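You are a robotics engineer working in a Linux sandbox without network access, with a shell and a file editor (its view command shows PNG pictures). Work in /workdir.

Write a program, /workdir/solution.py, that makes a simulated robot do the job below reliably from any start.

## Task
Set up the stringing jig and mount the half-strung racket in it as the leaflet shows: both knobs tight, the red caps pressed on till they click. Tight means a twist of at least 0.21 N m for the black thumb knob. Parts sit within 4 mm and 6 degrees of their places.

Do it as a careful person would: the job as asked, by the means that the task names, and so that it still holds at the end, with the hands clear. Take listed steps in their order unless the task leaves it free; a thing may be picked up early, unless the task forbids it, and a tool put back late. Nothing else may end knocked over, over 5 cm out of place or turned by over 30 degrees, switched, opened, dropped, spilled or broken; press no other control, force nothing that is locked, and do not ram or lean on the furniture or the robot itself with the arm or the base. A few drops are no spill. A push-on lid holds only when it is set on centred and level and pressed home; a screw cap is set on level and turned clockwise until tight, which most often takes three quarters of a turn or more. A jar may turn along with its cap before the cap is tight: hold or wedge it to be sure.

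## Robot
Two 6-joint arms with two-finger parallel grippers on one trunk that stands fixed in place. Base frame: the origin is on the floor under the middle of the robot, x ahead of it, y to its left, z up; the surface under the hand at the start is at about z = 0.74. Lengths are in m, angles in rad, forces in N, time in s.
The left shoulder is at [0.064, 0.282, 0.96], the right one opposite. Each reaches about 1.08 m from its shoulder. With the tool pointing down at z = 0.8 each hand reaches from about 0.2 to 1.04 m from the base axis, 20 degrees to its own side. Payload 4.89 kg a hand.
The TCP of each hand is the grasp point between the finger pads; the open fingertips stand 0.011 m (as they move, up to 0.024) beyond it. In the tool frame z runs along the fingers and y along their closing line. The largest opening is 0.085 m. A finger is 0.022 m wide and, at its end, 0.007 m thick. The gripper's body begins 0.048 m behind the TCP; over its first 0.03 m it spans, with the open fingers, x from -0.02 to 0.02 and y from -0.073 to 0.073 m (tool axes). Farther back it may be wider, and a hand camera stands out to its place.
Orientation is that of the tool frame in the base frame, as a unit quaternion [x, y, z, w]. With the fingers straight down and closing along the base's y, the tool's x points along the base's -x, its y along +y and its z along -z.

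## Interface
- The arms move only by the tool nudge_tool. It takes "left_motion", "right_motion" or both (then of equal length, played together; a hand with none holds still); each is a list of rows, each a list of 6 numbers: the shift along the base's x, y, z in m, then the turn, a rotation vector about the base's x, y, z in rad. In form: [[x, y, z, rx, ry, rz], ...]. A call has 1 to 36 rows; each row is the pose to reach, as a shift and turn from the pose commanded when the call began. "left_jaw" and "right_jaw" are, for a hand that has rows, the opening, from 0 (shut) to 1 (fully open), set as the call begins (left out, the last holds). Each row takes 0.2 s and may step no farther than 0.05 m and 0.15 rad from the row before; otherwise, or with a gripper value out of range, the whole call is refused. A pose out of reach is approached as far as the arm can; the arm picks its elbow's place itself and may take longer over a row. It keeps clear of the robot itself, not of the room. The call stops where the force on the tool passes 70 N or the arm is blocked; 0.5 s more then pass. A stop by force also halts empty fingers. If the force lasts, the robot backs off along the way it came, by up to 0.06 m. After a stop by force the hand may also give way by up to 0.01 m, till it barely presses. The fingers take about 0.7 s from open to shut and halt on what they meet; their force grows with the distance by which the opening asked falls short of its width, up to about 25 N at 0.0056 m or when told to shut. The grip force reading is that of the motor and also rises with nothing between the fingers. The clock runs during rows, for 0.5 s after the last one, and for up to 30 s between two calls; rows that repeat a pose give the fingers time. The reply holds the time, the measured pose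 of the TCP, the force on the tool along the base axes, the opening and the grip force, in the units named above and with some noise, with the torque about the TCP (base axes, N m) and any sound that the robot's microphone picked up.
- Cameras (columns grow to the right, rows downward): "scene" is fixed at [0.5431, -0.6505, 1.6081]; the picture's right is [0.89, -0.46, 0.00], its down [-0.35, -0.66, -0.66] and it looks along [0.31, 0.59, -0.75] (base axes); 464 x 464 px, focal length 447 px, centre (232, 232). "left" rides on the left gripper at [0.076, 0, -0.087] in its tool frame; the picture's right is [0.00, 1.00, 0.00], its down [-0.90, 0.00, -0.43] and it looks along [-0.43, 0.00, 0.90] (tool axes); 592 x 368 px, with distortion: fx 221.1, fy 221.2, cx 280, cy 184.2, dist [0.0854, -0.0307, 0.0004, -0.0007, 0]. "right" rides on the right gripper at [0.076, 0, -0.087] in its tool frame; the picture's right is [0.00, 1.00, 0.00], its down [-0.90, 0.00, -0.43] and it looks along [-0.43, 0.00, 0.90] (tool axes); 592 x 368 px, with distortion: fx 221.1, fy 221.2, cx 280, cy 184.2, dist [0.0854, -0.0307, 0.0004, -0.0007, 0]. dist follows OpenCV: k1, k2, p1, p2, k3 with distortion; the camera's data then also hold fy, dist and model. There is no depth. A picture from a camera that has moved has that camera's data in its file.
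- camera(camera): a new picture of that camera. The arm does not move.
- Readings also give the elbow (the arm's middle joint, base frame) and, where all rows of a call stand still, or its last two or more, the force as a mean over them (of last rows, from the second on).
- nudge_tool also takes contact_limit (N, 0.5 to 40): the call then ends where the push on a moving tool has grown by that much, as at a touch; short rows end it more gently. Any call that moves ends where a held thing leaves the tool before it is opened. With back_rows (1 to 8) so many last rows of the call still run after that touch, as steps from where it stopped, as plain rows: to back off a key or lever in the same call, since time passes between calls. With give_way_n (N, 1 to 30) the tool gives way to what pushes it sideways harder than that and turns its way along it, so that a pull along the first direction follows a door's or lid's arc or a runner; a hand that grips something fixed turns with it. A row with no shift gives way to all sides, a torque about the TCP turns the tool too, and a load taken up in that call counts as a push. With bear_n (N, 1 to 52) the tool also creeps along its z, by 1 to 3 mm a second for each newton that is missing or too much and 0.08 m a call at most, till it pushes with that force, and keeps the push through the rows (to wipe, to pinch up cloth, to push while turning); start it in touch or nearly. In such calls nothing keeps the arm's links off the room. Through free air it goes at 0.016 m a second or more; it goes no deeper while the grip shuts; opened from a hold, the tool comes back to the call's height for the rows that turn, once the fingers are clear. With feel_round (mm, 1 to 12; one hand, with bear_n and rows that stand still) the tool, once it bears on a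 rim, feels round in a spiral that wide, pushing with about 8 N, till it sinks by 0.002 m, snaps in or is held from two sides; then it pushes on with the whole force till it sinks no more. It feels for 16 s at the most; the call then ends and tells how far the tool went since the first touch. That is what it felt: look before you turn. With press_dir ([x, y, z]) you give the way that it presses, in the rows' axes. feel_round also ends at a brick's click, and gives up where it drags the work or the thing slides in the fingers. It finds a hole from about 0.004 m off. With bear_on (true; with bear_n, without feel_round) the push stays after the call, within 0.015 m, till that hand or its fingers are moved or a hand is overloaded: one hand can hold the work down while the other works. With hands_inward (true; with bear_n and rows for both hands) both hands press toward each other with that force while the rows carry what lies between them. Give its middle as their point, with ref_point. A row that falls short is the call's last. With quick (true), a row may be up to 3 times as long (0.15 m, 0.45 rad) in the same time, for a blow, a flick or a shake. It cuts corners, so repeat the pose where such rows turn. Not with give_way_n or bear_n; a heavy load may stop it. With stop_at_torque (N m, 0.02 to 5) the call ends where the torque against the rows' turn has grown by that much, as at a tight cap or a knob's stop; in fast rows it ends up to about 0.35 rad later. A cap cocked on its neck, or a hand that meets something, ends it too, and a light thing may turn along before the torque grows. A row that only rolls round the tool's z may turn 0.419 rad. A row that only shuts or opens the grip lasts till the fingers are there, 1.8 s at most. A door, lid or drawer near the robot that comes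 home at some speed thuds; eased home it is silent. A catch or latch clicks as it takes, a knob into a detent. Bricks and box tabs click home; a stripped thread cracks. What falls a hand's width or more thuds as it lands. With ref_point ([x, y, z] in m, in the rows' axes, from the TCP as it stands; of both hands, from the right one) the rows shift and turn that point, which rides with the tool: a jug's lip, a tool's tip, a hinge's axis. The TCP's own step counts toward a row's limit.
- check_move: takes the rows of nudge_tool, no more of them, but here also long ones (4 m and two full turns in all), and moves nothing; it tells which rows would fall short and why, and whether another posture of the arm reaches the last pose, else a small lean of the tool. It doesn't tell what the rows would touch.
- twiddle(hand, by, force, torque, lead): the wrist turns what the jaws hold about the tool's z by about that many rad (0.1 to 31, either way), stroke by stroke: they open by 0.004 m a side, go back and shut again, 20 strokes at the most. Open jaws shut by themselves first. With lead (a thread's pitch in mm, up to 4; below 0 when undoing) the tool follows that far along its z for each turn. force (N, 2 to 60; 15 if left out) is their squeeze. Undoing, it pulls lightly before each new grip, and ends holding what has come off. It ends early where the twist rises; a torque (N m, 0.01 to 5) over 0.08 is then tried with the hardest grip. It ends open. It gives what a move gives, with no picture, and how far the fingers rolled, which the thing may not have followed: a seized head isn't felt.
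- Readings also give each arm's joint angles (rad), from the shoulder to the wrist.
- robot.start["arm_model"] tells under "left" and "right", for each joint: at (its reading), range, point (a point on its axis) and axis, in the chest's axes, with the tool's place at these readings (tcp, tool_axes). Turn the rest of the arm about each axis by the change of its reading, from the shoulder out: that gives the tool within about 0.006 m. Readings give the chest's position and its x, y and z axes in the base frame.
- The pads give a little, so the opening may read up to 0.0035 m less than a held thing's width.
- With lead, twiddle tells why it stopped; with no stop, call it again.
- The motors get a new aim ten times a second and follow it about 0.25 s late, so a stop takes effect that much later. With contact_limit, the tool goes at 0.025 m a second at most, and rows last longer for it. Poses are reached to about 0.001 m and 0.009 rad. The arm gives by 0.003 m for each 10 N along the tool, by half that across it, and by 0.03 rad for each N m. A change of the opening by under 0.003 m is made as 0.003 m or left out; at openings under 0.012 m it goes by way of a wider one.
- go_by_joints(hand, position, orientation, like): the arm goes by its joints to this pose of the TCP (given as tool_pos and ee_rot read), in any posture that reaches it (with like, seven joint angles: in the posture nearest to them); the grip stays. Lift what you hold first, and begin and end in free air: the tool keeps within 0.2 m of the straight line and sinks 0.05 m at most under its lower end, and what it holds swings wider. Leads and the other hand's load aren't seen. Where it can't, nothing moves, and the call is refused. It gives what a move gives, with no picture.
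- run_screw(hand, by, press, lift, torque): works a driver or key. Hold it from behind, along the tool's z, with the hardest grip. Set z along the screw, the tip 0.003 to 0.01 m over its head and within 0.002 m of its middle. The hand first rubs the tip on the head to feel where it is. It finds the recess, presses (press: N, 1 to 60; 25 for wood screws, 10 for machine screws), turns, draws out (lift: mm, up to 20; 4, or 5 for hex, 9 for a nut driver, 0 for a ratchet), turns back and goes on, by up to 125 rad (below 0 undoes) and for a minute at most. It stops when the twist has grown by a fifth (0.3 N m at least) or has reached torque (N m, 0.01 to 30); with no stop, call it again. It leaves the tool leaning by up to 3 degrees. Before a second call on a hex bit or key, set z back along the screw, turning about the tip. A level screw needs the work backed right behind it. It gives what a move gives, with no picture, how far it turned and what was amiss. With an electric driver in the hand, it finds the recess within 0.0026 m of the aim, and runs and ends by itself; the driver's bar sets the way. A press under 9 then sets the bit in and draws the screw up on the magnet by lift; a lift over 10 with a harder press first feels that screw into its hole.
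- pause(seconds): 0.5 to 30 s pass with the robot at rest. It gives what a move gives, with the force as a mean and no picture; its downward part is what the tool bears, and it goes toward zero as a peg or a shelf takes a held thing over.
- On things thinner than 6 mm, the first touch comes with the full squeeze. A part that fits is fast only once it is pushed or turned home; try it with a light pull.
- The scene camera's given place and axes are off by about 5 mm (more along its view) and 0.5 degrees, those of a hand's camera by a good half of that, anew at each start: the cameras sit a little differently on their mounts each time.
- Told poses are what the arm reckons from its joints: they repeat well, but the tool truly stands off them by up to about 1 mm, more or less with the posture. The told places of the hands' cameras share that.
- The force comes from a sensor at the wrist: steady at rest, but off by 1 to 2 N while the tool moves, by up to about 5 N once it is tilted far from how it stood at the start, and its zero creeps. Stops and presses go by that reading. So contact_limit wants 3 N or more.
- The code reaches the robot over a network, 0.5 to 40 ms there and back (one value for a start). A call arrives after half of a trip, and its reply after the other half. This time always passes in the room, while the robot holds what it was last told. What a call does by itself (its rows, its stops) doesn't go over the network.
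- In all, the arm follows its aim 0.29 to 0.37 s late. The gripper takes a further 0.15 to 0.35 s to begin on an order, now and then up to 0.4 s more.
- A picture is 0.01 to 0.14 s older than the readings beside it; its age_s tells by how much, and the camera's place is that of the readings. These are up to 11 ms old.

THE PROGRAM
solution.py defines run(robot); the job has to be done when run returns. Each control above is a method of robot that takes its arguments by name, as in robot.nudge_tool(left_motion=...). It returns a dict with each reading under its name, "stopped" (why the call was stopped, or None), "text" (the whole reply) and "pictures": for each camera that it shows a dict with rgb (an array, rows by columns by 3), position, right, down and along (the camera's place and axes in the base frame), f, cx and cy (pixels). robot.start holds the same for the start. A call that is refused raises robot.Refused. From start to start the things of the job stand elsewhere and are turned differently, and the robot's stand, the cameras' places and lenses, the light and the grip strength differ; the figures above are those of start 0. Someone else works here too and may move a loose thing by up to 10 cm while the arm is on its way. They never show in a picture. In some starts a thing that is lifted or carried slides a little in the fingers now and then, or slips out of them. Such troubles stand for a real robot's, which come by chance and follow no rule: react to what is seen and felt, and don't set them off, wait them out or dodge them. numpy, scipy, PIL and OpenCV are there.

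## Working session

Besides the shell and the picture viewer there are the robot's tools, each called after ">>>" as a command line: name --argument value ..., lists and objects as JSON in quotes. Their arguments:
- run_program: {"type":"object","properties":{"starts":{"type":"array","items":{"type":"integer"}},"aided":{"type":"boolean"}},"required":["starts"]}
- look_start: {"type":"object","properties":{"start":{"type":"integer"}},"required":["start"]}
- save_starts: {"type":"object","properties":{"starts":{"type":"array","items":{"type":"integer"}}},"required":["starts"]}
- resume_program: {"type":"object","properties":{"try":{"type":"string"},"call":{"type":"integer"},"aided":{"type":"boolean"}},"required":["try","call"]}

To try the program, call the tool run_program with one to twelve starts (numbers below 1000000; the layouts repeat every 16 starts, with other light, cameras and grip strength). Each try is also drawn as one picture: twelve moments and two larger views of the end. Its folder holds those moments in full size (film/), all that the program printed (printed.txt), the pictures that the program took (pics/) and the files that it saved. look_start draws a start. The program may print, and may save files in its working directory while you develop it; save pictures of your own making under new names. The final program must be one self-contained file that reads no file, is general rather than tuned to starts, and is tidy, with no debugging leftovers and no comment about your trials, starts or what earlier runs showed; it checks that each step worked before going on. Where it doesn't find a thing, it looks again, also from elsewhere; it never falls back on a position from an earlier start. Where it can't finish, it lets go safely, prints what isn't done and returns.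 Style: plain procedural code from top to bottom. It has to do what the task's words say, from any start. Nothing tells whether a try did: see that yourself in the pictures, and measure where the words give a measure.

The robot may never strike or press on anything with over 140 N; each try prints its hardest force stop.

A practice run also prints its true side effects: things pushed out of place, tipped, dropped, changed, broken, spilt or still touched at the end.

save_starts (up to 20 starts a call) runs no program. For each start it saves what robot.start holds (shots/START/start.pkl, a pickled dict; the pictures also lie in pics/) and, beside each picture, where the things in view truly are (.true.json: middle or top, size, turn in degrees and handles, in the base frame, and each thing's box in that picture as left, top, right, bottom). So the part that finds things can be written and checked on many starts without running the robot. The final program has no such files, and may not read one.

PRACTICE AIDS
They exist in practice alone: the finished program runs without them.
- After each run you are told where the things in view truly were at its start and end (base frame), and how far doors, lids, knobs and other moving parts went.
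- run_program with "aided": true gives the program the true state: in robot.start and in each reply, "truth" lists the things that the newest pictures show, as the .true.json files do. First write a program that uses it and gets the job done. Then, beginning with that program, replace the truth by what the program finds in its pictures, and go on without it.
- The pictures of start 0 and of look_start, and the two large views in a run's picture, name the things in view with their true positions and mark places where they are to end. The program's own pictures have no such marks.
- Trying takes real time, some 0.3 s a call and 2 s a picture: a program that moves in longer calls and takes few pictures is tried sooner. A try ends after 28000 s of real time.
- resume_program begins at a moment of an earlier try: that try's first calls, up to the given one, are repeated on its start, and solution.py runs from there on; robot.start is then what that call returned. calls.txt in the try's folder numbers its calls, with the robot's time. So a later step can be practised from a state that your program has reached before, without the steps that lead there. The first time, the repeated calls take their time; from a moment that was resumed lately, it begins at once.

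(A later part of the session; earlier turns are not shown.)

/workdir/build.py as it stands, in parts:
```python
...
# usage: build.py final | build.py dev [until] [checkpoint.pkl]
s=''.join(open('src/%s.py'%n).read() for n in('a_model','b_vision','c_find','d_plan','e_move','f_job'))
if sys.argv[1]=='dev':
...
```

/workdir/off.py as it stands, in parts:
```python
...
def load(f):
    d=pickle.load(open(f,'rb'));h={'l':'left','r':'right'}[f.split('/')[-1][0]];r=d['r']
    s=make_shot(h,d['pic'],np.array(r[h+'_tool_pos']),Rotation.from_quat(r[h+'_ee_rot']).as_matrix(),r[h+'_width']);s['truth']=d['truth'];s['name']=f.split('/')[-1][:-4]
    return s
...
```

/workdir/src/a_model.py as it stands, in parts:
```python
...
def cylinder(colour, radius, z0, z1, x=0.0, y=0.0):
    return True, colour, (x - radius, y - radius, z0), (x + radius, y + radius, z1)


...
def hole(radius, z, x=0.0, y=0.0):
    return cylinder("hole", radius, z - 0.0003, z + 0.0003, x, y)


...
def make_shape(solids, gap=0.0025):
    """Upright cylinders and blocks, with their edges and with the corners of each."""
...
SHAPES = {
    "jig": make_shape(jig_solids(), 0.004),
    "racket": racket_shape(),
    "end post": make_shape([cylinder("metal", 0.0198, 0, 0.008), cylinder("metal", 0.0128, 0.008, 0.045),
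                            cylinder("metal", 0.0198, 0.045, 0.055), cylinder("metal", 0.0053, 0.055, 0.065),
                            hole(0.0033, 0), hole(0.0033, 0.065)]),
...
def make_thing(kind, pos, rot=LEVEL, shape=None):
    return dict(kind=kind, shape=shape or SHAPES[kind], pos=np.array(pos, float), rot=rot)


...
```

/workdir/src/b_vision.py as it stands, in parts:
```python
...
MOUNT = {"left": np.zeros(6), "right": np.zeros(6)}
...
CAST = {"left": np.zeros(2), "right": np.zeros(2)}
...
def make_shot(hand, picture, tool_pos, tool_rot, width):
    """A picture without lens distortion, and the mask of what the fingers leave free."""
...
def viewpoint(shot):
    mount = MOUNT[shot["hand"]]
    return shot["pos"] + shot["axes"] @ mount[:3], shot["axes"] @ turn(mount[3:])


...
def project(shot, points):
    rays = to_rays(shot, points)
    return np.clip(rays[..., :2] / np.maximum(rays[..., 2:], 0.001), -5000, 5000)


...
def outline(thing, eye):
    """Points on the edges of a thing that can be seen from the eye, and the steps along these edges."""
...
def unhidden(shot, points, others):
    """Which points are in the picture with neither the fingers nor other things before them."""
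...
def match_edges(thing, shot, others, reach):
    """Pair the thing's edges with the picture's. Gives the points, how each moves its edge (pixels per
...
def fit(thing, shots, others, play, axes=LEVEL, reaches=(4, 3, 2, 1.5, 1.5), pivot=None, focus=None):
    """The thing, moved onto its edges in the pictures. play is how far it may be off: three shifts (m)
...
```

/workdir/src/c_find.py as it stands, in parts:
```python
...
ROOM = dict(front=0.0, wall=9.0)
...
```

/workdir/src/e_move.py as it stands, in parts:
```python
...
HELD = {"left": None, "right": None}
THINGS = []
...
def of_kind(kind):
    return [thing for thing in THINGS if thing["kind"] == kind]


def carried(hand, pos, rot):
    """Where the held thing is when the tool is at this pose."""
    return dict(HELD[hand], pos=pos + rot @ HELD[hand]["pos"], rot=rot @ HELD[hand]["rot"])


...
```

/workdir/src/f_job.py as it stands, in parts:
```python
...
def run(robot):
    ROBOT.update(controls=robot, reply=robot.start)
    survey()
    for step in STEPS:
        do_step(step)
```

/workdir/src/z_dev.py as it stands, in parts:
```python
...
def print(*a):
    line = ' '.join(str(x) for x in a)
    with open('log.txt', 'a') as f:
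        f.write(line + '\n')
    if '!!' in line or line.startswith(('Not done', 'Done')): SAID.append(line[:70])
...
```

View /workdir/runs/009_start18/film.png

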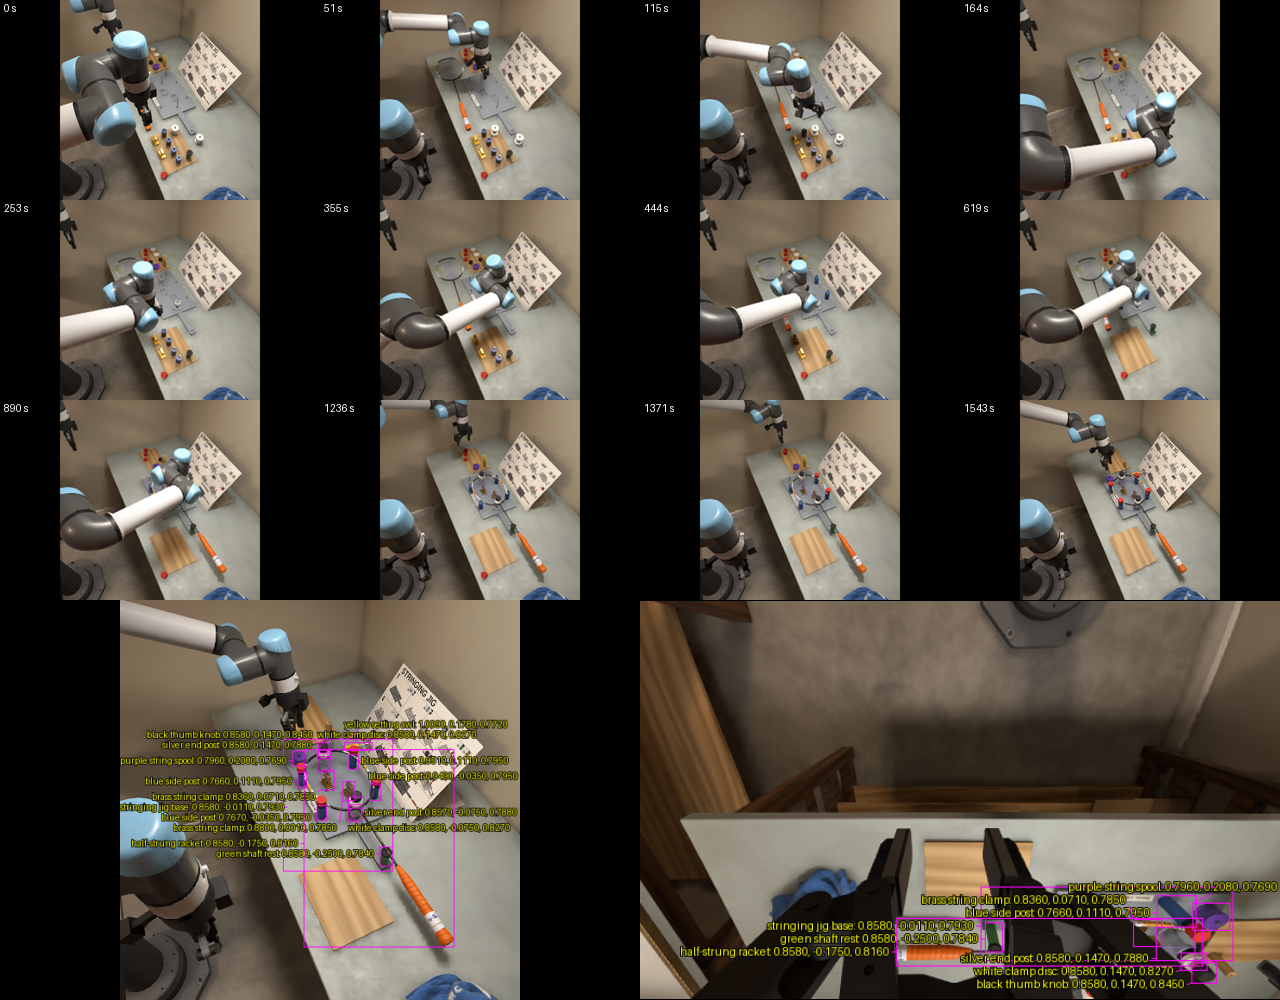

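```bash
cd /workdir && f=runs/009_start18/printed.txt; grep -v miss $f | awk '/STEP 13/,/STEP 15/' | grep -v snap | tail -n +8 | cut -c1-330 | grep -v "left_jaw': [01].[06]" | tail -32 | sed -E 's/ T\[[^]]*\]//'; for s in 21 17 19; do grep -A1 twidd runs/009_start$s/printed.txt | grep -v '^--' | sed -E "s/\{.*\}//" | cut -c1-260; done
```

```text
     | fingers rolled: 12.008 / strokes: 5
  #408 t1227 twidd l n0 {'hand': 'left', 'by': 12, 'force': 20, 'torque': 0.3, 'lead': 1.0} -> [0.8587 0.1464 0.8598] w0.0472 F[ 0.2 -0.6  0.5] 
     | fingers rolled: 12.008 / strokes: 5
left to go [ 0.0012 -0.0002 -0.0021]
  #410 t1230 nudge l n4  -> [0.8587 0.1463 0.8987] w0.0573 F[ 0.4 -0.4  0.3] 
seen 0.5045541251107207 [ 0.0004 -0.0029 -0.0022] 8.542535889808812
 placed
STEP 14 ('cap', 0.0921, 0.075, 0.081) after call 411, 3068s (moves 2625, cam 245)
PICK cap at [0.8552 0.4324 0.7571] lean 0 by left tilt 15 cost 0.7 to ('cap', 0.0921, 0.075, 0.081)
  #416 t1242 nudge l n6 {'left_jaw': 0.447} -> [0.8541 0.4326 0.8022] w0.0382 F[ 1.1 -0.2  0.8] 
  #418 t1243 nudge l n2  -> [0.8541 0.4326 0.8024] w0.0382 F[ 1.  -0.3  0.9] 
  #419 t1246 nudge l n9 {'contact_limit': 5} -> [0.8527 0.432  0.777 ] w0.0382 F[ 0.9 -0.1  1.3] 
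 picked score 0.73 
  #421 t1250 nudge l n7  -> [0.853  0.4323 0.9068] w0.0296 F[ 0.7 -0.2  0.5] 
  #422 t1253 nudge l n12  -> [0.9484 0.1112 0.9076] w0.0296 F[0.8 0.5 1. ] 
   load moved [-0.2  0.1 -0. ] mm [ 0.1 -0.2 -0. ] deg like 0.50 
   jig moved [0.6 0.4] mm at [0.8587 0.0358 0.74  ]
  #424 t1255 nudge l n5  -> [0.95   0.1123 0.8679] w0.0296 F[1.1 0.  0.9] 
   load moved [-0.3  0.1 -0.1] mm [ 0.   0.1 -0. ] deg like 0.56 
   jig moved [-1.2 -0.1] mm at [0.8577 0.0356 0.74  ]
  #426 t1257 nudge l n4  -> [0.9484 0.1115 0.8659] w0.0296 F[1.5 0.3 0.9] 
  #427 t1259 nudge l n7 {'contact_limit': 4} -> [0.9485 0.1117 0.8576] w0.0296 F[ 0.6 -0.4  1.5] 
  #428 t1260 nudge l n5 {'contact_limit': 7} -> [0.9485 0.1116 0.8511] w0.0296 F[1.1 0.3 2.7] stopped in row 5 (left hand): TOUCH
left to go [ 0.0005 -0.0003  0.0017]
  #429 t1265 nudge l n17 {'contact_limit': 25} -> [0.9491 0.1118 0.8483] w0.0296 F[-1.2  0.1 19.3] 
left to go [ 0.0011 -0.0001 -0.0011]
  #430 t1266 nudge l n4 {'contact_limit': 25} -> [0.9491 0.1118 0.8483] w0.0296 F[ 0.3 -0.1 12.9] 
  #431 t1268 nudge l n4 {'left_jaw': 0.466} -> [0.9491 0.1118 0.8483] w0.0398 F[1. 0. 1.] 
  #432 t1270 nudge l n5  -> [0.9483 0.1123 0.8992] w0.0398 F[1.  0.  0.5] 
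seen 0.6229005409169037 [ 0.0023 -0.0006 -0.0023] 0.4869627106346577
 placed
STEP 15 ('cap', 0.0921, -0.0713, 0.081) after call 433, 3169s (moves 2713, cam 254)
  #313 t725 twidd r n0  -> [ 0.8572 -0.0255  0.8637] w0.0479 F[ 0.5  0.  -0.4] T[0.01 0.05 0.  ] 
     | fingers rolled: 12.008 / strokes: 5
  #314 t779 twidd r n0  -> [ 0.8587 -0.024   0.8613] w0.0475 F[ 0.4 -0.7 -0.4] T[ 0.11  0.05 -0.01] 
     | fingers rolled: 12.008 / strokes: 5
  #315 t833 twidd r n0  -> [ 0.8574 -0.025   0.8587] w0.0475 F[-0.2 -0.5 -0.3] T[ 0.06 -0.03  0.01] 
     | fingers rolled: 12.008 / strokes: 5
  #343 t933 twidd l n0  -> [0.8575 0.1966 0.8655] w0.0471 F[ 1.2 -0.3  0.1] T[ 0.05  0.17 -0.05] 
     | fingers rolled: 12.008 / strokes: 5
  #344 t987 twidd l n0  -> [0.8586 0.1965 0.8644] w0.0475 F[ 0.9 -0.5  0.3] T[ 0.08  0.13 -0.04] 
     | fingers rolled: 12.008 / strokes: 5
  #345 t1040 twidd l n0  -> [0.8583 0.1962 0.862 ] w0.0475 F[1.2 0.2 0.1] T[-0.03  0.18 -0.05] 
     | fingers rolled: 12.008 / strokes: 5
  #393 t900 twidd r n0  -> [ 0.8581 -0.076   0.8665] w0.0480 F[-0.1  0.2  0.2] T[ 0.01 -0.01 -0.01] 
     | fingers rolled: 12.008 / strokes: 6
  #394 t945 twidd r n0  -> [ 0.8581 -0.0758  0.8662] w0.0480 F[-0.1  0.   0.3] T[ 0.06 -0.02 -0.03] 
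     | fingers rolled: 12.008 / strokes: 5
  #395 t999 twidd r n0  -> [ 0.858  -0.0759  0.8654] w0.0480 F[-0.2 -0.1  0.4] T[ 0.07 -0.02 -0.03] 
     | fingers rolled: 12.008 / strokes: 5
  #419 t1100 twidd l n0  -> [0.858  0.1462 0.8635] w0.0480 F[-0.1 -0.1 -0.6] T[ 0.01 -0.04  0.  ] 
     | fingers rolled: 12.008 / strokes: 5
  #420 t1154 twidd l n0  -> [0.8582 0.1464 0.8619] w0.0480 F[ 1.  -0.7 -0.4] T[0.09 0.12 0.01] 
     | fingers rolled: 12.008 / strokes: 5
  #421 t1208 twidd l n0  -> [0.8583 0.1456 0.8604] w0.0476 F[0.2 0.  0.4] T[-0.02  0.01  0.02] 
     | fingers rolled: 12.008 / strokes: 5
  #391 t847 twidd r n0  -> [ 0.858  -0.0757  0.8667] w0.0481 F[-0.1 -0.3 -0.2] T[0.05 0.   0.  ] 
     | fingers rolled: 12.008 / strokes: 5
  #392 t902 twidd r n0  -> [ 0.8589 -0.0765  0.8657] w0.0481 F[-0.6 -0.5  0. ] T[ 0.07 -0.07  0.  ] 
     | fingers rolled: 12.008 / strokes: 5
  #393 t955 twidd r n0  -> [ 0.8585 -0.0753  0.8639] w0.0481 F[-0.1 -0.9 -0.4] T[ 0.13 -0.02 -0.01] 
     | fingers rolled: 12.008 / strokes: 5
  #434 t1076 twidd l n0  -> [0.8581 0.1467 0.8668] w0.0476 F[0.  0.2 0.6] T[-0.02  0.02  0.01] 
     | fingers rolled: 12.008 / strokes: 5
  #435 t1130 twidd l n0  -> [0.8584 0.1466 0.8654] w0.0476 F[-1.2  0.4  0.2] T[-0.04 -0.15  0.01] 
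     | fingers rolled: 12.008 / strokes: 5
  #436 t1184 twidd l n0  -> [0.8586 0.1467 0.8635] w0.0476 F[-1.2  0.4  0.4] T[-0.05 -0.15  0.  ] 
     | fingers rolled: 12.008 / strokes: 5
```

```bash
cd /workdir && f=runs/009_start18/printed.txt; grep -v miss $f | awk '/STEP 13/,/STEP 14/' | tail -n +14 | cut -c1-250 | sed -E 's/ T\[[^]]*\]//' | head -24; python - <<'EOF'
import pickle,glob
for f in sorted(glob.glob('/workdir/runs/009_start18/s0*.pkl')):
    n=int(f[-8:-4])
    if 380<n<415:
        d=pickle.load(open(f,'rb'))
        print(n,[x for x in d['truth'] if 'knob' in x['name']])
print([x['name'] for x in d['truth']])
EOF
```

```text
  #389 t1030 nudge l n6 {'left_jaw': 0.471} -> [0.955  0.3754 0.8096] w0.0402 F[-0.1 -0.6  0.9] 
  #390 snap left
  #391 t1031 nudge l n2  -> [0.9535 0.3752 0.8084] w0.0402 F[ 0.7 -0.9  0.8] 
  #392 t1034 nudge l n11 {'contact_limit': 5} -> [0.9536 0.3753 0.7743] w0.0402 F[ 0.4 -0.7  1.1] 
  #393 t1036 nudge l n4 {'left_jaw': 0.0} -> [0.9535 0.3753 0.7743] w0.0316 F[ 0.1 -0.8  0.9] 
 picked score 0.56 err [ 1.3  0.8 -2.7] tilt 12.6/0
  #394 t1038 nudge l n7  -> [0.9535 0.3753 0.9058] w0.0316 F[ 0.3 -1.1  0.1] 
  #395 t1041 nudge l n11  -> [0.8573 0.1469 0.8984] w0.0316 F[0.6 0.  0.3] 
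  #396 snap left
   load moved [-0.2  0.  -0.2] mm [0.  0.5 0. ] deg like 0.31 err [ 1.6 -0.3 -2.8] tilt 0.4/12
   jig moved [ 1.2 -0.8] mm at [0.8584 0.0352 0.74  ]
  #397 t1043 nudge l n5  -> [0.858  0.1465 0.8778] w0.0316 F[ 0.4 -0.1  1.1] 
  #398 snap left
   load moved [-0.2 -0.  -0.2] mm [-0.   0.4 -0. ] deg like 0.27 err [ 1.7  0.3 -3.2] tilt 0.4/12
   jig moved [-0.2  0.2] mm at [0.8582 0.0354 0.74  ]
  #399 t1045 nudge l n4  -> [0.8581 0.1466 0.8768] w0.0316 F[0.3 0.1 0.6] 
  #400 t1046 nudge l n7 {'contact_limit': 4} -> [0.8583 0.1466 0.8724] w0.0316 F[ 0.8 -0.5  2.2] stopped in row 7 (left hand): TOUCH
  #401 t1051 nudge l n3 {'bear_n': 9, 'feel_round': 3, 'press_dir': [0, 0, -1]} -> [0.8593 0.1465 0.8661] w0.0316 F[ 0.  -0.1  2.2] stopped in row 3 (left hand): it sank and bears again, or is held from two sides
     | the left tool went since the first touch: [0.0011, 0.0002, -0.006]
  #402 t1052 nudge l n4 {'contact_limit': 7} -> [0.8593 0.1465 0.8661] w0.0316 F[-0.1  0.   2. ] stopped in row 4 (left hand): TOUCH
  #403 t1063 nudge l n3 {'bear_n': 9, 'feel_round': 3, 'press_dir': [0, 0, -1]} -> [0.8576 0.1469 0.8651] w0.0316 F[ 1.1 -1.4  2. ] stopped in row 3 (left hand): it sank and bears again, or is held from two sides
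     | the left tool went since the first touch: [-0.0016, 0.0004, -0.0011]
  #404 t1064 nudge l n4 {'contact_limit': 7} -> [0.8576 0.1469 0.8651] w0.0316 F[ 1.6 -0.7  1.5] stopped in row 4 (left hand): TOUCH
  #405 t1069 nudge l n3 {'bear_n': 9, 'feel_round': 3, 'press_dir': [0, 0, -1]} -> [0.8576 0.1469 0.8651] w0.0316 F[ 0.1 -0.4  1.6] stopped in row 3 (left hand): it sank and bears again, or is held from two sides
382 [{'name': 'black thumb knob', 'centre': [0.955, 0.377, 0.76], 'size': [0.032, 0.032, 0.024], 'yaw': 180.0, 'tilt': 0, 'foot_top_z': [0.748, 0.772]}]
384 [{'name': 'black thumb knob', 'centre': [0.955, 0.377, 0.76], 'size': [0.032, 0.032, 0.024], 'yaw': 180.0, 'tilt': 0, 'foot_top_z': [0.748, 0.772]}]
386 [{'name': 'black thumb knob', 'centre': [0.955, 0.377, 0.76], 'size': [0.032, 0.032, 0.024], 'yaw': 180.0, 'tilt': 0, 'foot_top_z': [0.748, 0.772]}]
388 [{'name': 'black thumb knob', 'centre': [0.955, 0.377, 0.76], 'size': [0.032, 0.032, 0.024], 'yaw': 180.0, 'tilt': 0, 'foot_top_z': [0.748, 0.772]}]
390 [{'name': 'black thumb knob', 'centre': [0.955, 0.377, 0.76], 'size': [0.032, 0.032, 0.024], 'yaw': 180.0, 'tilt': 0, 'foot_top_z': [0.748, 0.772]}]
396 [{'name': 'black thumb knob', 'centre': [0.856, 0.147, 0.884], 'size': [0.032, 0.032, 0.024], 'yaw': 119.0, 'tilt': 12, 'foot_top_z': [0.868, 0.901]}]
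398 [{'name': 'black thumb knob', 'centre': [0.857, 0.146, 0.864], 'size': [0.032, 0.032, 0.024], 'yaw': 119.0, 'tilt': 12, 'foot_top_z': [0.847, 0.88]}]
411 [{'name': 'black thumb knob', 'centre': [0.858, 0.147, 0.845], 'size': [0.032, 0.032, 0.024], 'yaw': -140.0, 'tilt': 0, 'foot_top_z': [0.833, 0.857]}]
413 [{'name': 'black thumb knob', 'centre': [0.858, 0.147, 0.845], 'size': [0.032, 0.032, 0.024], 'yaw': -140.0, 'tilt': 0, 'foot_top_z': [0.833, 0.857]}]
['stringing jig base', 'silver end post', 'white clamp disc', 'silver end post', 'white clamp disc', 'blue side post', 'blue side post', 'blue side post', 'blue side post', 'brass string clamp', 'brass string clamp', 'green shaft rest', 'purple string spool', 'yellow setting awl', 'half-strung racket', 'black thumb knob']
```

```bash
cd /workdir && cat > off.py <<'EOF'
import os;os.environ['OPENBLAS_NUM_THREADS']='1'
import pickle,sys,time,glob
exec(''.join(open('src/%s.py'%n).read() for n in('a_model','b_vision','c_find','d_plan','e_move','f_job')))
np.set_printoptions(precision=4,suppress=True,linewidth=170)
NAMES={'cap':'red','spool':'purple','awl':'yellow','side post':'blue side','shaft rest':'green','clamp':'brass','disc':'white','knob':'black','end post':'silver','racket':'half','jig':'stringing'}
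def restore(s):
    fat = lambda t: t and dict(t, shape=t.get('shape') or SHAPES[t['kind']])
    THINGS[:] = [fat(t) for t in s['things']]
    HELD.update({h: fat(t) for h, t in s['held'].items()})
    MOUNT.update(s['mount']); CAST.update(s['cast']); ROOM.update(s['room'])
def rd(run,n): 
    return glob.glob('runs/%s_start%s'%tuple(run.split(':')))[0]
def shot(run,n,state=True):
    d=pickle.load(open(rd(run,n)+'/s%04d.pkl'%n,'rb'))
    if state: restore(d['state'])
    s=make_shot(*d['args']);s.update(truth=d['truth'],name=n,tool=d['args'][2:4],width=d['args'][4],state=d['state'])
    return s
def snaps(run): return [int(f[-8:-4]) for f in sorted(glob.glob(rd(run,0)+'/s????.pkl'))]
def draw(s,things,sc=2,gamma=0.8):
    im=cv2.resize(np.clip(255*(s['image'][:,:,::-1]/255)**gamma*np.where(s['free'],1,0.8)[...,None],0,255).astype(np.uint8),None,fx=sc,fy=sc,interpolation=cv2.INTER_CUBIC)
    for t in things:
        P,_=outline(t,viewpoint(s)[0]);P=P[unhidden(s,P,[o for o in things if o is not t])]
        for u,v in project(s,P): cv2.circle(im,(int((u+.5)*sc),int((v+.5)*sc)),1 if sc>3 else 0,(0,255,0),-1)
    return im
def crop(s,point,things=(),half=40,sc=5,gamma=0.7):
    im=draw(s,things,sc,gamma);u,v=(project(s,np.array(point,float))*sc).astype(int);h=half*sc
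    im=cv2.copyMakeBorder(im,h,h,h,h,0);u=np.clip(u,0,im.shape[1]-2*h);v=np.clip(v,0,im.shape[0]-2*h)
    im=im[v:v+2*h,u:u+2*h].copy();cv2.putText(im,str(s['name']),(3,14),0,0.5,(255,255,0));return im
def tile(ims,cols,out='v/a.png'):
    h=max(i.shape[0] for i in ims);w=max(i.shape[1] for i in ims)
    M=np.zeros((h*((len(ims)+cols-1)//cols),w*cols,3),np.uint8)
    for k,i in enumerate(ims):M[k//cols*h:k//cols*h+i.shape[0],k%cols*w:k%cols*w+i.shape[1]]=i
    cv2.imwrite(out,M)
def true(s,kind,near):
    c=[x for x in s['truth'] or [] if x['name'].startswith(NAMES[kind])]
    x=min(c,key=lambda x:np.linalg.norm(x['centre']-np.array(near))) if c else None
    return x if x and np.linalg.norm(x['centre']-np.array(near))<0.03 else None
def loadof(s):
    h=s['hand'];p,R=s['tool'];return carried(h,p,R)
EOF
python - <<'EOF'
from off import *
ims=[]
for r,n,p,z in(('009:18',390,(.955,.377,.76),.748),('009:18',386,(.955,.377,.76),.748),('009:18',398,(.857,.146,.864),None),('009:18',411,(.858,.147,.845),.833)):
    s=shot(r,n);ims.append(crop(s,p,[],38,4,0.55))
    ims.append(crop(s,p,[make_thing('knob',(p[0]+.001,p[1],z))] if z else [loadof(s)],38,4,0.55))
tile(ims[::2]+ims[1::2],4)
EOF
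```

```text
(no output)
```

View /workdir/v/a.png

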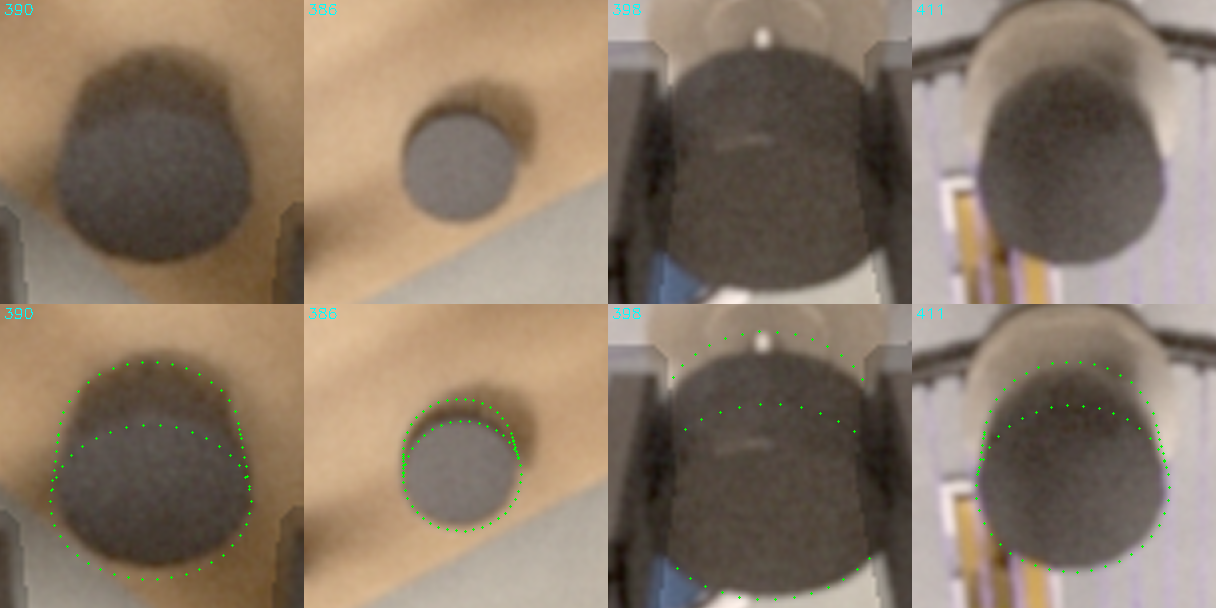

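```bash
cd /workdir && cat > t5.py <<'EOF'
from off import *
RUNS=['009:21','009:17','009:18','009:19']
def gather(kind,upright=True,maxn=24):
    out=[]
    for r in RUNS:
        got=[]
        for n in snaps(r):
            d=pickle.load(open(rd(r,n)+'/s%04d.pkl'%n,'rb'))
            if not d['state']['things'] or n<41: continue
            for x in d['truth']:
                if x['name'].startswith(NAMES[kind]) and x['tilt']==0:
                    p,R=d['args'][2:4];o=(np.array(x['centre'])-p)@R
                    if np.hypot(o[0],o[1])<0.035 and o[2]>0.045 and o[2]<0.17: got.append((r,n,x))
        out+=got[::max(1,len(got)*len(RUNS)//maxn)]
    S=[]
    for r,n,x in out:
        s=shot(r,n);S.append((s,x,{h:m.copy() for h,m in MOUNT.items()},{h:m.copy() for h,m in CAST.items()}))
    return S
def score(S,kind,shape):
    tot=[]
    for s,x,m,c in S:
        MOUNT.update(m);CAST.update(c)
        t=make_thing(kind,(*x['centre'][:2],x['foot_top_z'][0]),shape=shape)
        t=fit(t,[s],[],(0.003,0.003,0,0,0,0),reaches=(3,2,1.5))
        _,_,off,cl,ln=match_edges(t,s,[],2)
        tot.append((cl*ln*np.exp(-(off/0.7)**2)).sum()/ln.sum())
    return np.mean(tot)
def tune(S,kind,make,p,steps):
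    p=np.array(p,float);best=score(S,kind,make(*p));print('start',best.round(3))
    for k in (1,0.5,0.25):
        for it in range(4):
            ch=False
            for i,st in enumerate(steps):
                for sg in(1,-1):
                    q=p.copy();q[i]+=sg*st*k
                    v=score(S,kind,make(*q))
                    if v>best+1e-4: best,p,ch=v,q,True;break
            if not ch:break
        print(k,best.round(3),p)
if __name__=='__main__':
    S=gather('knob');print(len(S))
    tune(S,'knob',lambda r,z0,z1:make_shape([cylinder("brass",0.009,0,z0),cylinder("black",r,z0,z1)]),(0.0158,0.006,0.024),(0.0004,0.002,0.002))
    S=gather('disc');print(len(S))
    tune(S,'disc',lambda r,z0,r1,z1:make_shape([cylinder("white",r,0,z0),cylinder("white",r1,z0,z1),hole(.003,z1)]),(0.0208,0.009,0.0105,0.012),(0.0004,0.001,0.001,0.001))
EOF
python t5.py
```

```text
26
start 0.508
1 0.712 [0.0154 0.01   0.024 ]
0.5 0.714 [0.0154 0.009  0.024 ]
0.25 0.714 [0.0154 0.0095 0.024 ]
20
start 0.546
1 0.565 [0.0208 0.009  0.0095 0.011 ]
0.5 0.565 [0.0208 0.009  0.0095 0.011 ]
0.25 0.568 [0.0208 0.009  0.0098 0.0112]
```

```bash
cd /workdir && for s in 18 21; do grep -v miss runs/009_start$s/printed.txt | awk '/STEP 18/,/STEP 19/' | tail -n +12 | cut -c1-200 | sed -E 's/ T\[[^]]*\]//' | grep -v placed; done
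```

```text
  #533 t1468 nudge l n4 {'left_jaw': 0.0} -> [0.9538 0.305  0.8397] w0.0148 F[ 1.  -0.1  1.5] 
 picked score 0.47 err [1.7 0.3 1.1] tilt 3.2/0
  #534 t1470 nudge l n6  -> [0.9537 0.3051 0.9545] w0.0148 F[ 0.6 -0.1  0. ] 
  #535 t1471 nudge l n5  -> [0.9183 0.207  0.955 ] w0.0148 F[ 1.   0.4 -0.1] 
  #536 snap left
   load moved [-1.1 -0.1  0.2] mm [ 0.1 -1.1 -0. ] deg like 0.42 err [ 1.5 -0.   1.3] tilt 1.1/3
   jig moved [ 0.8 -0.1] mm at [0.8577 0.0354 0.74  ]
  #537 t1473 nudge l n6  -> [0.9201 0.207  0.8968] w0.0148 F[1.1 0.1 1.2] 
  #538 snap left
   load moved [-0.6  0.2  0.2] mm [-0.1 -0.6  0. ] deg like 0.47 err [1.6 0.1 1. ] tilt 0.6/4
   jig moved [-0.1  0.4] mm at [0.8579 0.0357 0.74  ]
  #539 t1475 nudge l n4  -> [0.9201 0.2071 0.8957] w0.0148 F[0.8 0.  0.7] 
  #540 t1476 nudge l n7 {'contact_limit': 4} -> [0.9202 0.2072 0.8936] w0.0148 F[ 0.5 -0.3  1.5] stopped in row 4 (left hand): TOUCH
  #541 t1494 nudge l n3 {'bear_n': 9, 'feel_round': 3, 'press_dir': [0, 0, -1]} -> [0.9235 0.2085 0.892 ] w0.0148 F[-1.6 -1.5  9.1] 
     | the left tool went since the first touch: [0.0034, 0.0014, -0.0015]
  #542 t1495 nudge l n18 {'contact_limit': 7} -> [0.9238 0.2082 0.892 ] w0.0148 F[ 0.6 -0.6  1.3] stopped in row 4 (left hand): TOUCH
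  #543 t1503 nudge l n3 {'bear_n': 9, 'feel_round': 3, 'press_dir': [0, 0, -1]} -> [0.9188 0.2085 0.8471] w0.0148 F[ 0.9 -0.1  1.9] stopped in row 3 (left hand): it sank and bears ag
     | the left tool went since the first touch: [-0.0046, 0.0001, -0.0448]
left to go [-0.0013  0.0011  0.0003]
  #544 t1505 nudge l n4 {'left_jaw': 0.292} -> [0.9188 0.2085 0.8471] w0.0250 F[ 0.4 -0.4  0.9] 
     | heard: thud
  #545 t1506 nudge l n5  -> [0.919  0.2085 0.8991] w0.0250 F[ 0.6 -0.6  0.3] 
  #546 snap left
seen 0.03694084640137883 [-0.0025  0.     -0.0004] 1.2949611728898298
STEP 19 ('spool', -0.062, 0.172, 0.016) after call 546, 3769s (moves 3251, cam 299)
  #405 t1160 nudge l n14 {'contact_limit': 5} -> [0.9526 0.3548 0.8376] w0.0224 F[ 1.4 -0.5  0.9] 
  #406 t1162 nudge l n4 {'left_jaw': 0.0} -> [0.9528 0.3547 0.838 ] w0.0148 F[ 1.5 -0.2  1. ] 
 picked score 0.48 err [ 0.7  0.  -0.7] tilt 2.7/0
  #407 t1164 nudge l n6  -> [0.9529 0.3548 0.954 ] w0.0148 F[1.4 0.2 0.5] 
  #408 t1165 nudge l n5  -> [0.9184 0.258  0.9557] w0.0148 F[ 1.7 -0.4  0.7] 
  #409 snap left
   load moved [-0.9 -0.3 -0. ] mm [ 0.2 -0.6 -0. ] deg like 0.45 err [ 1.1 -0.1 -0.9] tilt 0.8/2
   jig moved [-0.8 -1. ] mm at [0.8571 0.0844 0.74  ]
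  #410 t1167 nudge l n6  -> [0.9172 0.2565 0.8963] w0.0148 F[ 1.5 -0.2  0.2] 
  #411 snap left
   load moved [-0.4  0.3  0.1] mm [-0.1 -0.3  0. ] deg like 0.44 err [ 0.6 -0.3 -0.4] tilt 0.5/3
   jig moved [-0.2  0.6] mm at [0.8571 0.085  0.74  ]
  #412 t1169 nudge l n4  -> [0.9173 0.257  0.895 ] w0.0148 F[ 1.  -0.7  0.4] 
  #413 t1170 nudge l n7 {'contact_limit': 4} -> [0.9176 0.2571 0.8917] w0.0148 F[ 1.6 -0.5  1.4] stopped in row 5 (left hand): TOUCH
  #414 t1180 nudge l n3 {'bear_n': 9, 'feel_round': 3, 'press_dir': [0, 0, -1]} -> [0.9143 0.2521 0.8463] w0.0148 F[ 0.4 -0.7  1.9] stopped in row 3 (left hand): it sank and bears
     | the left tool went since the first touch: [-0.0032, -0.0048, -0.0455]
left to go [-0.0031 -0.0049 -0.0004]
  #415 t1182 nudge l n4 {'left_jaw': 0.292} -> [0.9143 0.252  0.8464] w0.0243 F[ 1.1 -0.4  0.6] 
  #416 t1183 nudge l n5  -> [0.9139 0.2521 0.9017] w0.0243 F[ 1.3 -0.2  0. ] 
  #417 snap left
seen 0.02483987915082653 [-0.0005  0.0022  0.0005] 1.237992209941462
STEP 19 ('spool', -0.062, 0.172, 0.016) after call 417, 2741s (moves 2305, cam 239)
```

```bash
cd /workdir && python - <<'EOF'
from off import *
ims=[];im2=[]
for r,n in(('009:18',530),('009:18',536),('009:18',538),('009:21',417)):
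    s=shot(r,n);a=[x for x in s['truth'] if 'awl' in x['name']][0];print(n,a)
    p=np.array(a['centre'])-[0,0,0.02]
    ims.append(crop(s,p,[],50,3,0.6))
    im2.append(crop(s,p,of_kind('jig')+of_kind('awl')+([loadof(s)] if HELD['left'] else []),50,3,0.6))
tile(ims+im2,4)
EOF
```

```text
530 {'name': 'yellow setting awl', 'centre': [0.955, 0.305, 0.801], 'size': [0.015, 0.015, 0.098], 'yaw': -90.0, 'tilt': 0, 'foot_top_z': [0.752, 0.85]}
536 {'name': 'yellow setting awl', 'centre': [0.918, 0.207, 0.916], 'size': [0.015, 0.015, 0.098], 'yaw': -100.0, 'tilt': 3, 'foot_top_z': [0.867, 0.966]}
538 {'name': 'yellow setting awl', 'centre': [0.919, 0.207, 0.858], 'size': [0.015, 0.015, 0.098], 'yaw': -100.0, 'tilt': 4, 'foot_top_z': [0.809, 0.908]}
417 {'name': 'yellow setting awl', 'centre': [0.912, 0.252, 0.809], 'size': [0.015, 0.015, 0.098], 'yaw': -91.0, 'tilt': 2, 'foot_top_z': [0.76, 0.858]}
```

View /workdir/v/a.png

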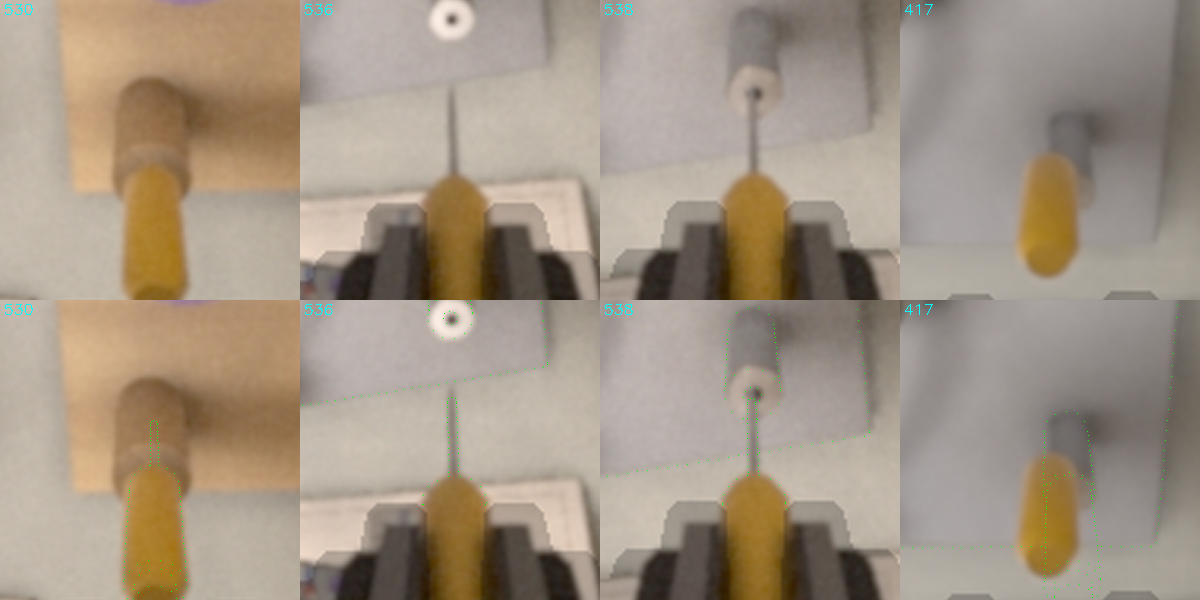

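```bash
cd /workdir && cat > t6.py <<'EOF'
from t5 import *
S=gather('awl');print(len(S))
tune(S,'awl',lambda r,z0,z1,r0,r2,rs,hs:make_shape([cylinder("yellow",r0,hs,z0),cylinder("yellow",r,z0,z1),cylinder("yellow",r2,z1,0.098),cylinder("any",rs,-0.004,hs)]),(0.0072,0.052,0.094,0.005,0.0055,0.0098,0.046),(0.0004,0.002,0.002,0.001,0.001,0.0005,0.002))
S=gather('cap')
S=gather('side post');print(len(S))
tune(S,'side post',lambda r,z0,r1,z1,r2:make_shape([cylinder("blue",r,0,z0),cylinder("metal",r1,z0,z1),cylinder("metal",r2,z1,0.079)]),(0.0138,0.055,0.0047,0.0755,0.003),(0.0003,0.001,0.0004,0.001,0.0005))
S=gather('clamp');print(len(S))
EOF
python t6.py; python - <<'EOF'
from off import *
ims=[]
for r,n in(('009:21',409),('009:19',546),('009:19',548),('009:17',529),('009:17',531)):
    try:
        s=shot(r,min(snaps(r),key=lambda k:abs(k-n)));a=[x for x in s['truth'] if 'awl' in x['name']][0];print(s['name'],a)
        ims.append(crop(s,np.array(a['centre'])-[0,0,0.015],[],40,6,0.6)[:,120:-120])
    except Exception as e: print(e)
tile(ims,5)
EOF
```

```text
13
start 0.411
1 0.574 [0.0072 0.052  0.092  0.005  0.0045 0.0108 0.046 ]
0.5 0.595 [0.0072 0.051  0.093  0.004  0.005  0.0108 0.045 ]
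0.25 0.605 [0.0072 0.0515 0.093  0.004  0.0047 0.0108 0.045 ]
29
start 0.543
1 0.572 [0.0135 0.055  0.0047 0.0745 0.0025]
0.5 0.584 [0.0137 0.0545 0.0049 0.074  0.0023]
0.25 0.586 [0.0137 0.0548 0.0049 0.074  0.0024]
31
409 {'name': 'yellow setting awl', 'centre': [0.919, 0.258, 0.919], 'size': [0.015, 0.015, 0.098], 'yaw': -90.0, 'tilt': 2, 'foot_top_z': [0.869, 0.968]}
547 {'name': 'yellow setting awl', 'centre': [0.916, 0.207, 0.917], 'size': [0.015, 0.015, 0.098], 'yaw': -101.0, 'tilt': 3, 'foot_top_z': [0.868, 0.967]}
547 {'name': 'yellow setting awl', 'centre': [0.916, 0.207, 0.917], 'size': [0.015, 0.015, 0.098], 'yaw': -101.0, 'tilt': 3, 'foot_top_z': [0.868, 0.967]}
530 {'name': 'yellow setting awl', 'centre': [0.917, 0.208, 0.916], 'size': [0.015, 0.015, 0.098], 'yaw': -100.0, 'tilt': 3, 'foot_top_z': [0.867, 0.966]}
530 {'name': 'yellow setting awl', 'centre': [0.917, 0.208, 0.916], 'size': [0.015, 0.015, 0.098], 'yaw': -100.0, 'tilt': 3, 'foot_top_z': [0.867, 0.966]}
```

View /workdir/v/a.png

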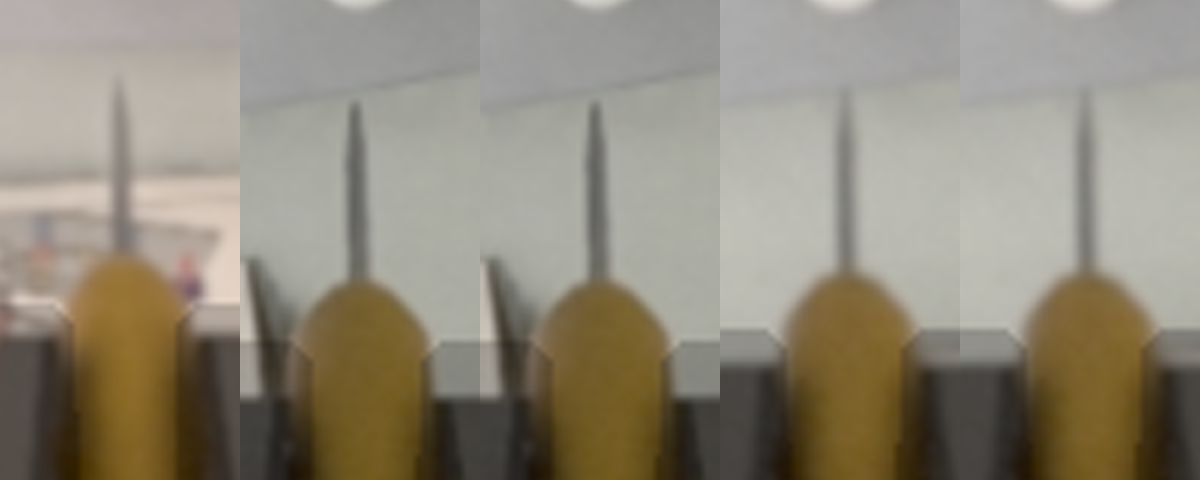

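```bash
cd /workdir && for s in 21 17 18 19; do echo == $s; awk '/^STEP/{st=$2 $3} /^  #/{last=$0} /heard/{print st, substr(last,1,110), $0}' runs/009_start$s/printed.txt | sed -E 's/-> \[[^]]*\]//; s/  +/ /g' | cut -c1-150; done; grep -v miss runs/009_start17/printed.txt | awk '/STEP 11/,/STEP 12/' | head -12 | cut -c1-170; grep -v miss runs/009_start19/printed.txt | awk '/STEP 8/,/STEP 9/' | head -14 | cut -c1-170
```

```text
== 21
14('cap', #366 t1078 nudge l n17 {'contact_limit': 25} w0.0296 F[-3.2 2.2 22.9] T[ 0.11 0. | heard: snap
15('cap', #391 t1128 nudge r n17 {'contact_limit': 25} w0.0296 F[-3.8 -2.8 24.7] T[0.18 0.03 | heard: snap
== 17
14('cap', #442 t1246 nudge l n17 {'contact_limit': 25} w0.0300 F[-0.7 2.4 21.8] T[-0.08 0. | heard: snap
15('cap', #466 t1292 nudge r n17 {'contact_limit': 25} w0.0300 F[-2.5 0.2 18. ] T[0.14 0 | heard: snap
16('cap', #490 t1340 nudge l n17 {'contact_limit': 25} w0.0296 F[-3.7 2.3 22.2] T[-0.04 0. | heard: snap
17('cap', #513 t1381 nudge l n17 {'contact_limit': 25} w0.0300 F[ 0.5 4. 16.1] T[-0.05 | heard: snap
== 18
14('cap', #429 t1265 nudge l n17 {'contact_limit': 25} w0.0296 F[-1.2 0.1 19.3] T[-0.01 0. | heard: snap
15('cap', #453 t1312 nudge r n17 {'contact_limit': 25} w0.0293 F[-2.2 -0.8 20.1] T[-0.14 | heard: snap
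16('cap', #469 t1344 nudge l n7 w0.0000 F[ 0. -0.5 0.5] T[0.09 0.01 0.01] stopped in row | heard: thud
16('cap', #496 t1401 nudge l n17 {'contact_limit': 25} w0.0300 F[-1.7 1.3 21.5] T[0.05 0.21 | heard: snap
17('cap', #519 t1444 nudge l n17 {'contact_limit': 25} w0.0300 F[ 1.3 3.3 25. ] T[0.26 0 | heard: snap
18('awl', #544 t1505 nudge l n4 {'left_jaw': 0.292} w0.0250 F[ 0.4 -0.4 0.9] T[0.06 0.07 0. | heard: thud
== 19
14('cap', #458 t1229 nudge l n17 {'contact_limit': 25} w0.0299 F[ 0.3 -0.1 23.8] T[-0.13 -0. | heard: snap
15('cap', #482 t1275 nudge r n17 {'contact_limit': 25} w0.0299 F[-2.9 0.1 23.8] T[ 0.14 | heard: snap
16('cap', #507 t1341 nudge l n17 {'contact_limit': 25} w0.0299 F[-3.3 -2. 24.9] T[-0.08 -0. | heard: snap
17('cap', #530 t1393 nudge l n17 {'contact_limit': 25} w0.0296 F[-4.2 3.6 24.6] T[ 0.03 | heard: snap
STEP 11 ('disc', 0.0, 0.111, 0.081) after call 290, 1359s (moves 982, cam 197)
PICK disc at [0.9799 0.5459 0.7543] lean 0 by left tilt 30 cost 1.7 to ('disc', 0.0, 0.111, 0.081)
  #291 t626 nudge l n19 {'left_jaw': 1.0} -> [0.9568 0.5058 0.9125] w0.0850 F[-0.3  0.6  0.7] T[-0.11 -0.05 -0.01] 
  #292 snap left
  #293 t630 nudge l n16 {'left_jaw': 1.0} -> [0.9776 0.5393 0.9148] w0.0850 F[-0.5  0.5  0.2] T[-0.08 -0.09 -0.01] 
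  #294 snap left
  #295 t632 nudge l n6 {'left_jaw': 0.588} -> [0.9781 0.5403 0.7961] w0.0499 F[0.6 0.8 0.6] T[-0.13  0.05  0.05] 
  #296 snap left
 !! NOT PICKED score 0.59 err [ 1.6 -0.3  0.3] tilt 0.0/0
PICK disc at [0.9806 0.5467 0.7543] lean 0 by left tilt 30 cost 1.7 to ('disc', 0.0, 0.111, 0.081)
  #297 t636 nudge l n6  -> [0.9781 0.5405 0.9147] w0.0499 F[0.4 1.1 0.5] T[-0.15  0.03  0.02] 
  #298 t640 nudge l n16 {'left_jaw': 1.0} -> [0.9572 0.5058 0.9129] w0.0850 F[0.1 0.8 0.8] T[-0.14  0.01  0.01] 
STEP 8 ('clamp', 0.022, -0.035, 0.016) after call 209, 951s (moves 673, cam 134)
PICK clamp at [ 0.6123 -0.3393  0.7755] lean 18 by left tilt 8 cost 0.5 to ('clamp', 0.022, -0.035, 0.016)
  #210 t441 nudge l n1  -> [0.8368 0.0704 0.9027] w0.0400 F[-0.5 -0.6 -0.3] T[ 0.07 -0.04 -0.01] 
  #211 t445 nudge l n15 {'left_jaw': 1.0} -> [ 0.5965 -0.3123  0.9222] w0.0853 F[-1.2  0.1 -0.6] T[-0.04 -0.14  0.01] 
  #212 snap left
  #213 t449 nudge l n16 {'left_jaw': 1.0} -> [ 0.6039 -0.3355  0.9114] w0.0853 F[-1.5  0.2 -1.2] T[-0.11 -0.2  -0.01] 
  #214 snap left
  #215 t451 nudge l n5 {'left_jaw': 0.447} -> [ 0.6052 -0.3366  0.8408] w0.0380 F[-0.9 -0.8 -0.3] T[ 0.07 -0.09  0.03] 
  #216 snap left
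  #217 t452 nudge l n2  -> [ 0.6062 -0.3372  0.841 ] w0.0380 F[-0.9 -0.6 -1.7] T[ 0.02 -0.16  0.01] 
  #218 t454 nudge l n13 {'contact_limit': 5} -> [ 0.6056 -0.3385  0.8254] w0.0380 F[-1.6 -0.2  0. ] T[-0.03 -0.14  0.01] stopped in row 7 (left hand): TOUCH
 !! NOT PICKED score 0.58 err [ 1.3 -1.1 -2.6] tilt 15.8/16
PICK clamp at [ 0.6133 -0.3381  0.7714] lean 16 by left tilt 15 cost 0.5 to ('clamp', 0.022, -0.035, 0.016)
  #219 t456 nudge l n5  -> [ 0.6056 -0.3376  0.9083] w0.0380 F[-0.7 -0.5 -1.2] T[ 0.01 -0.11 -0.01] 
```

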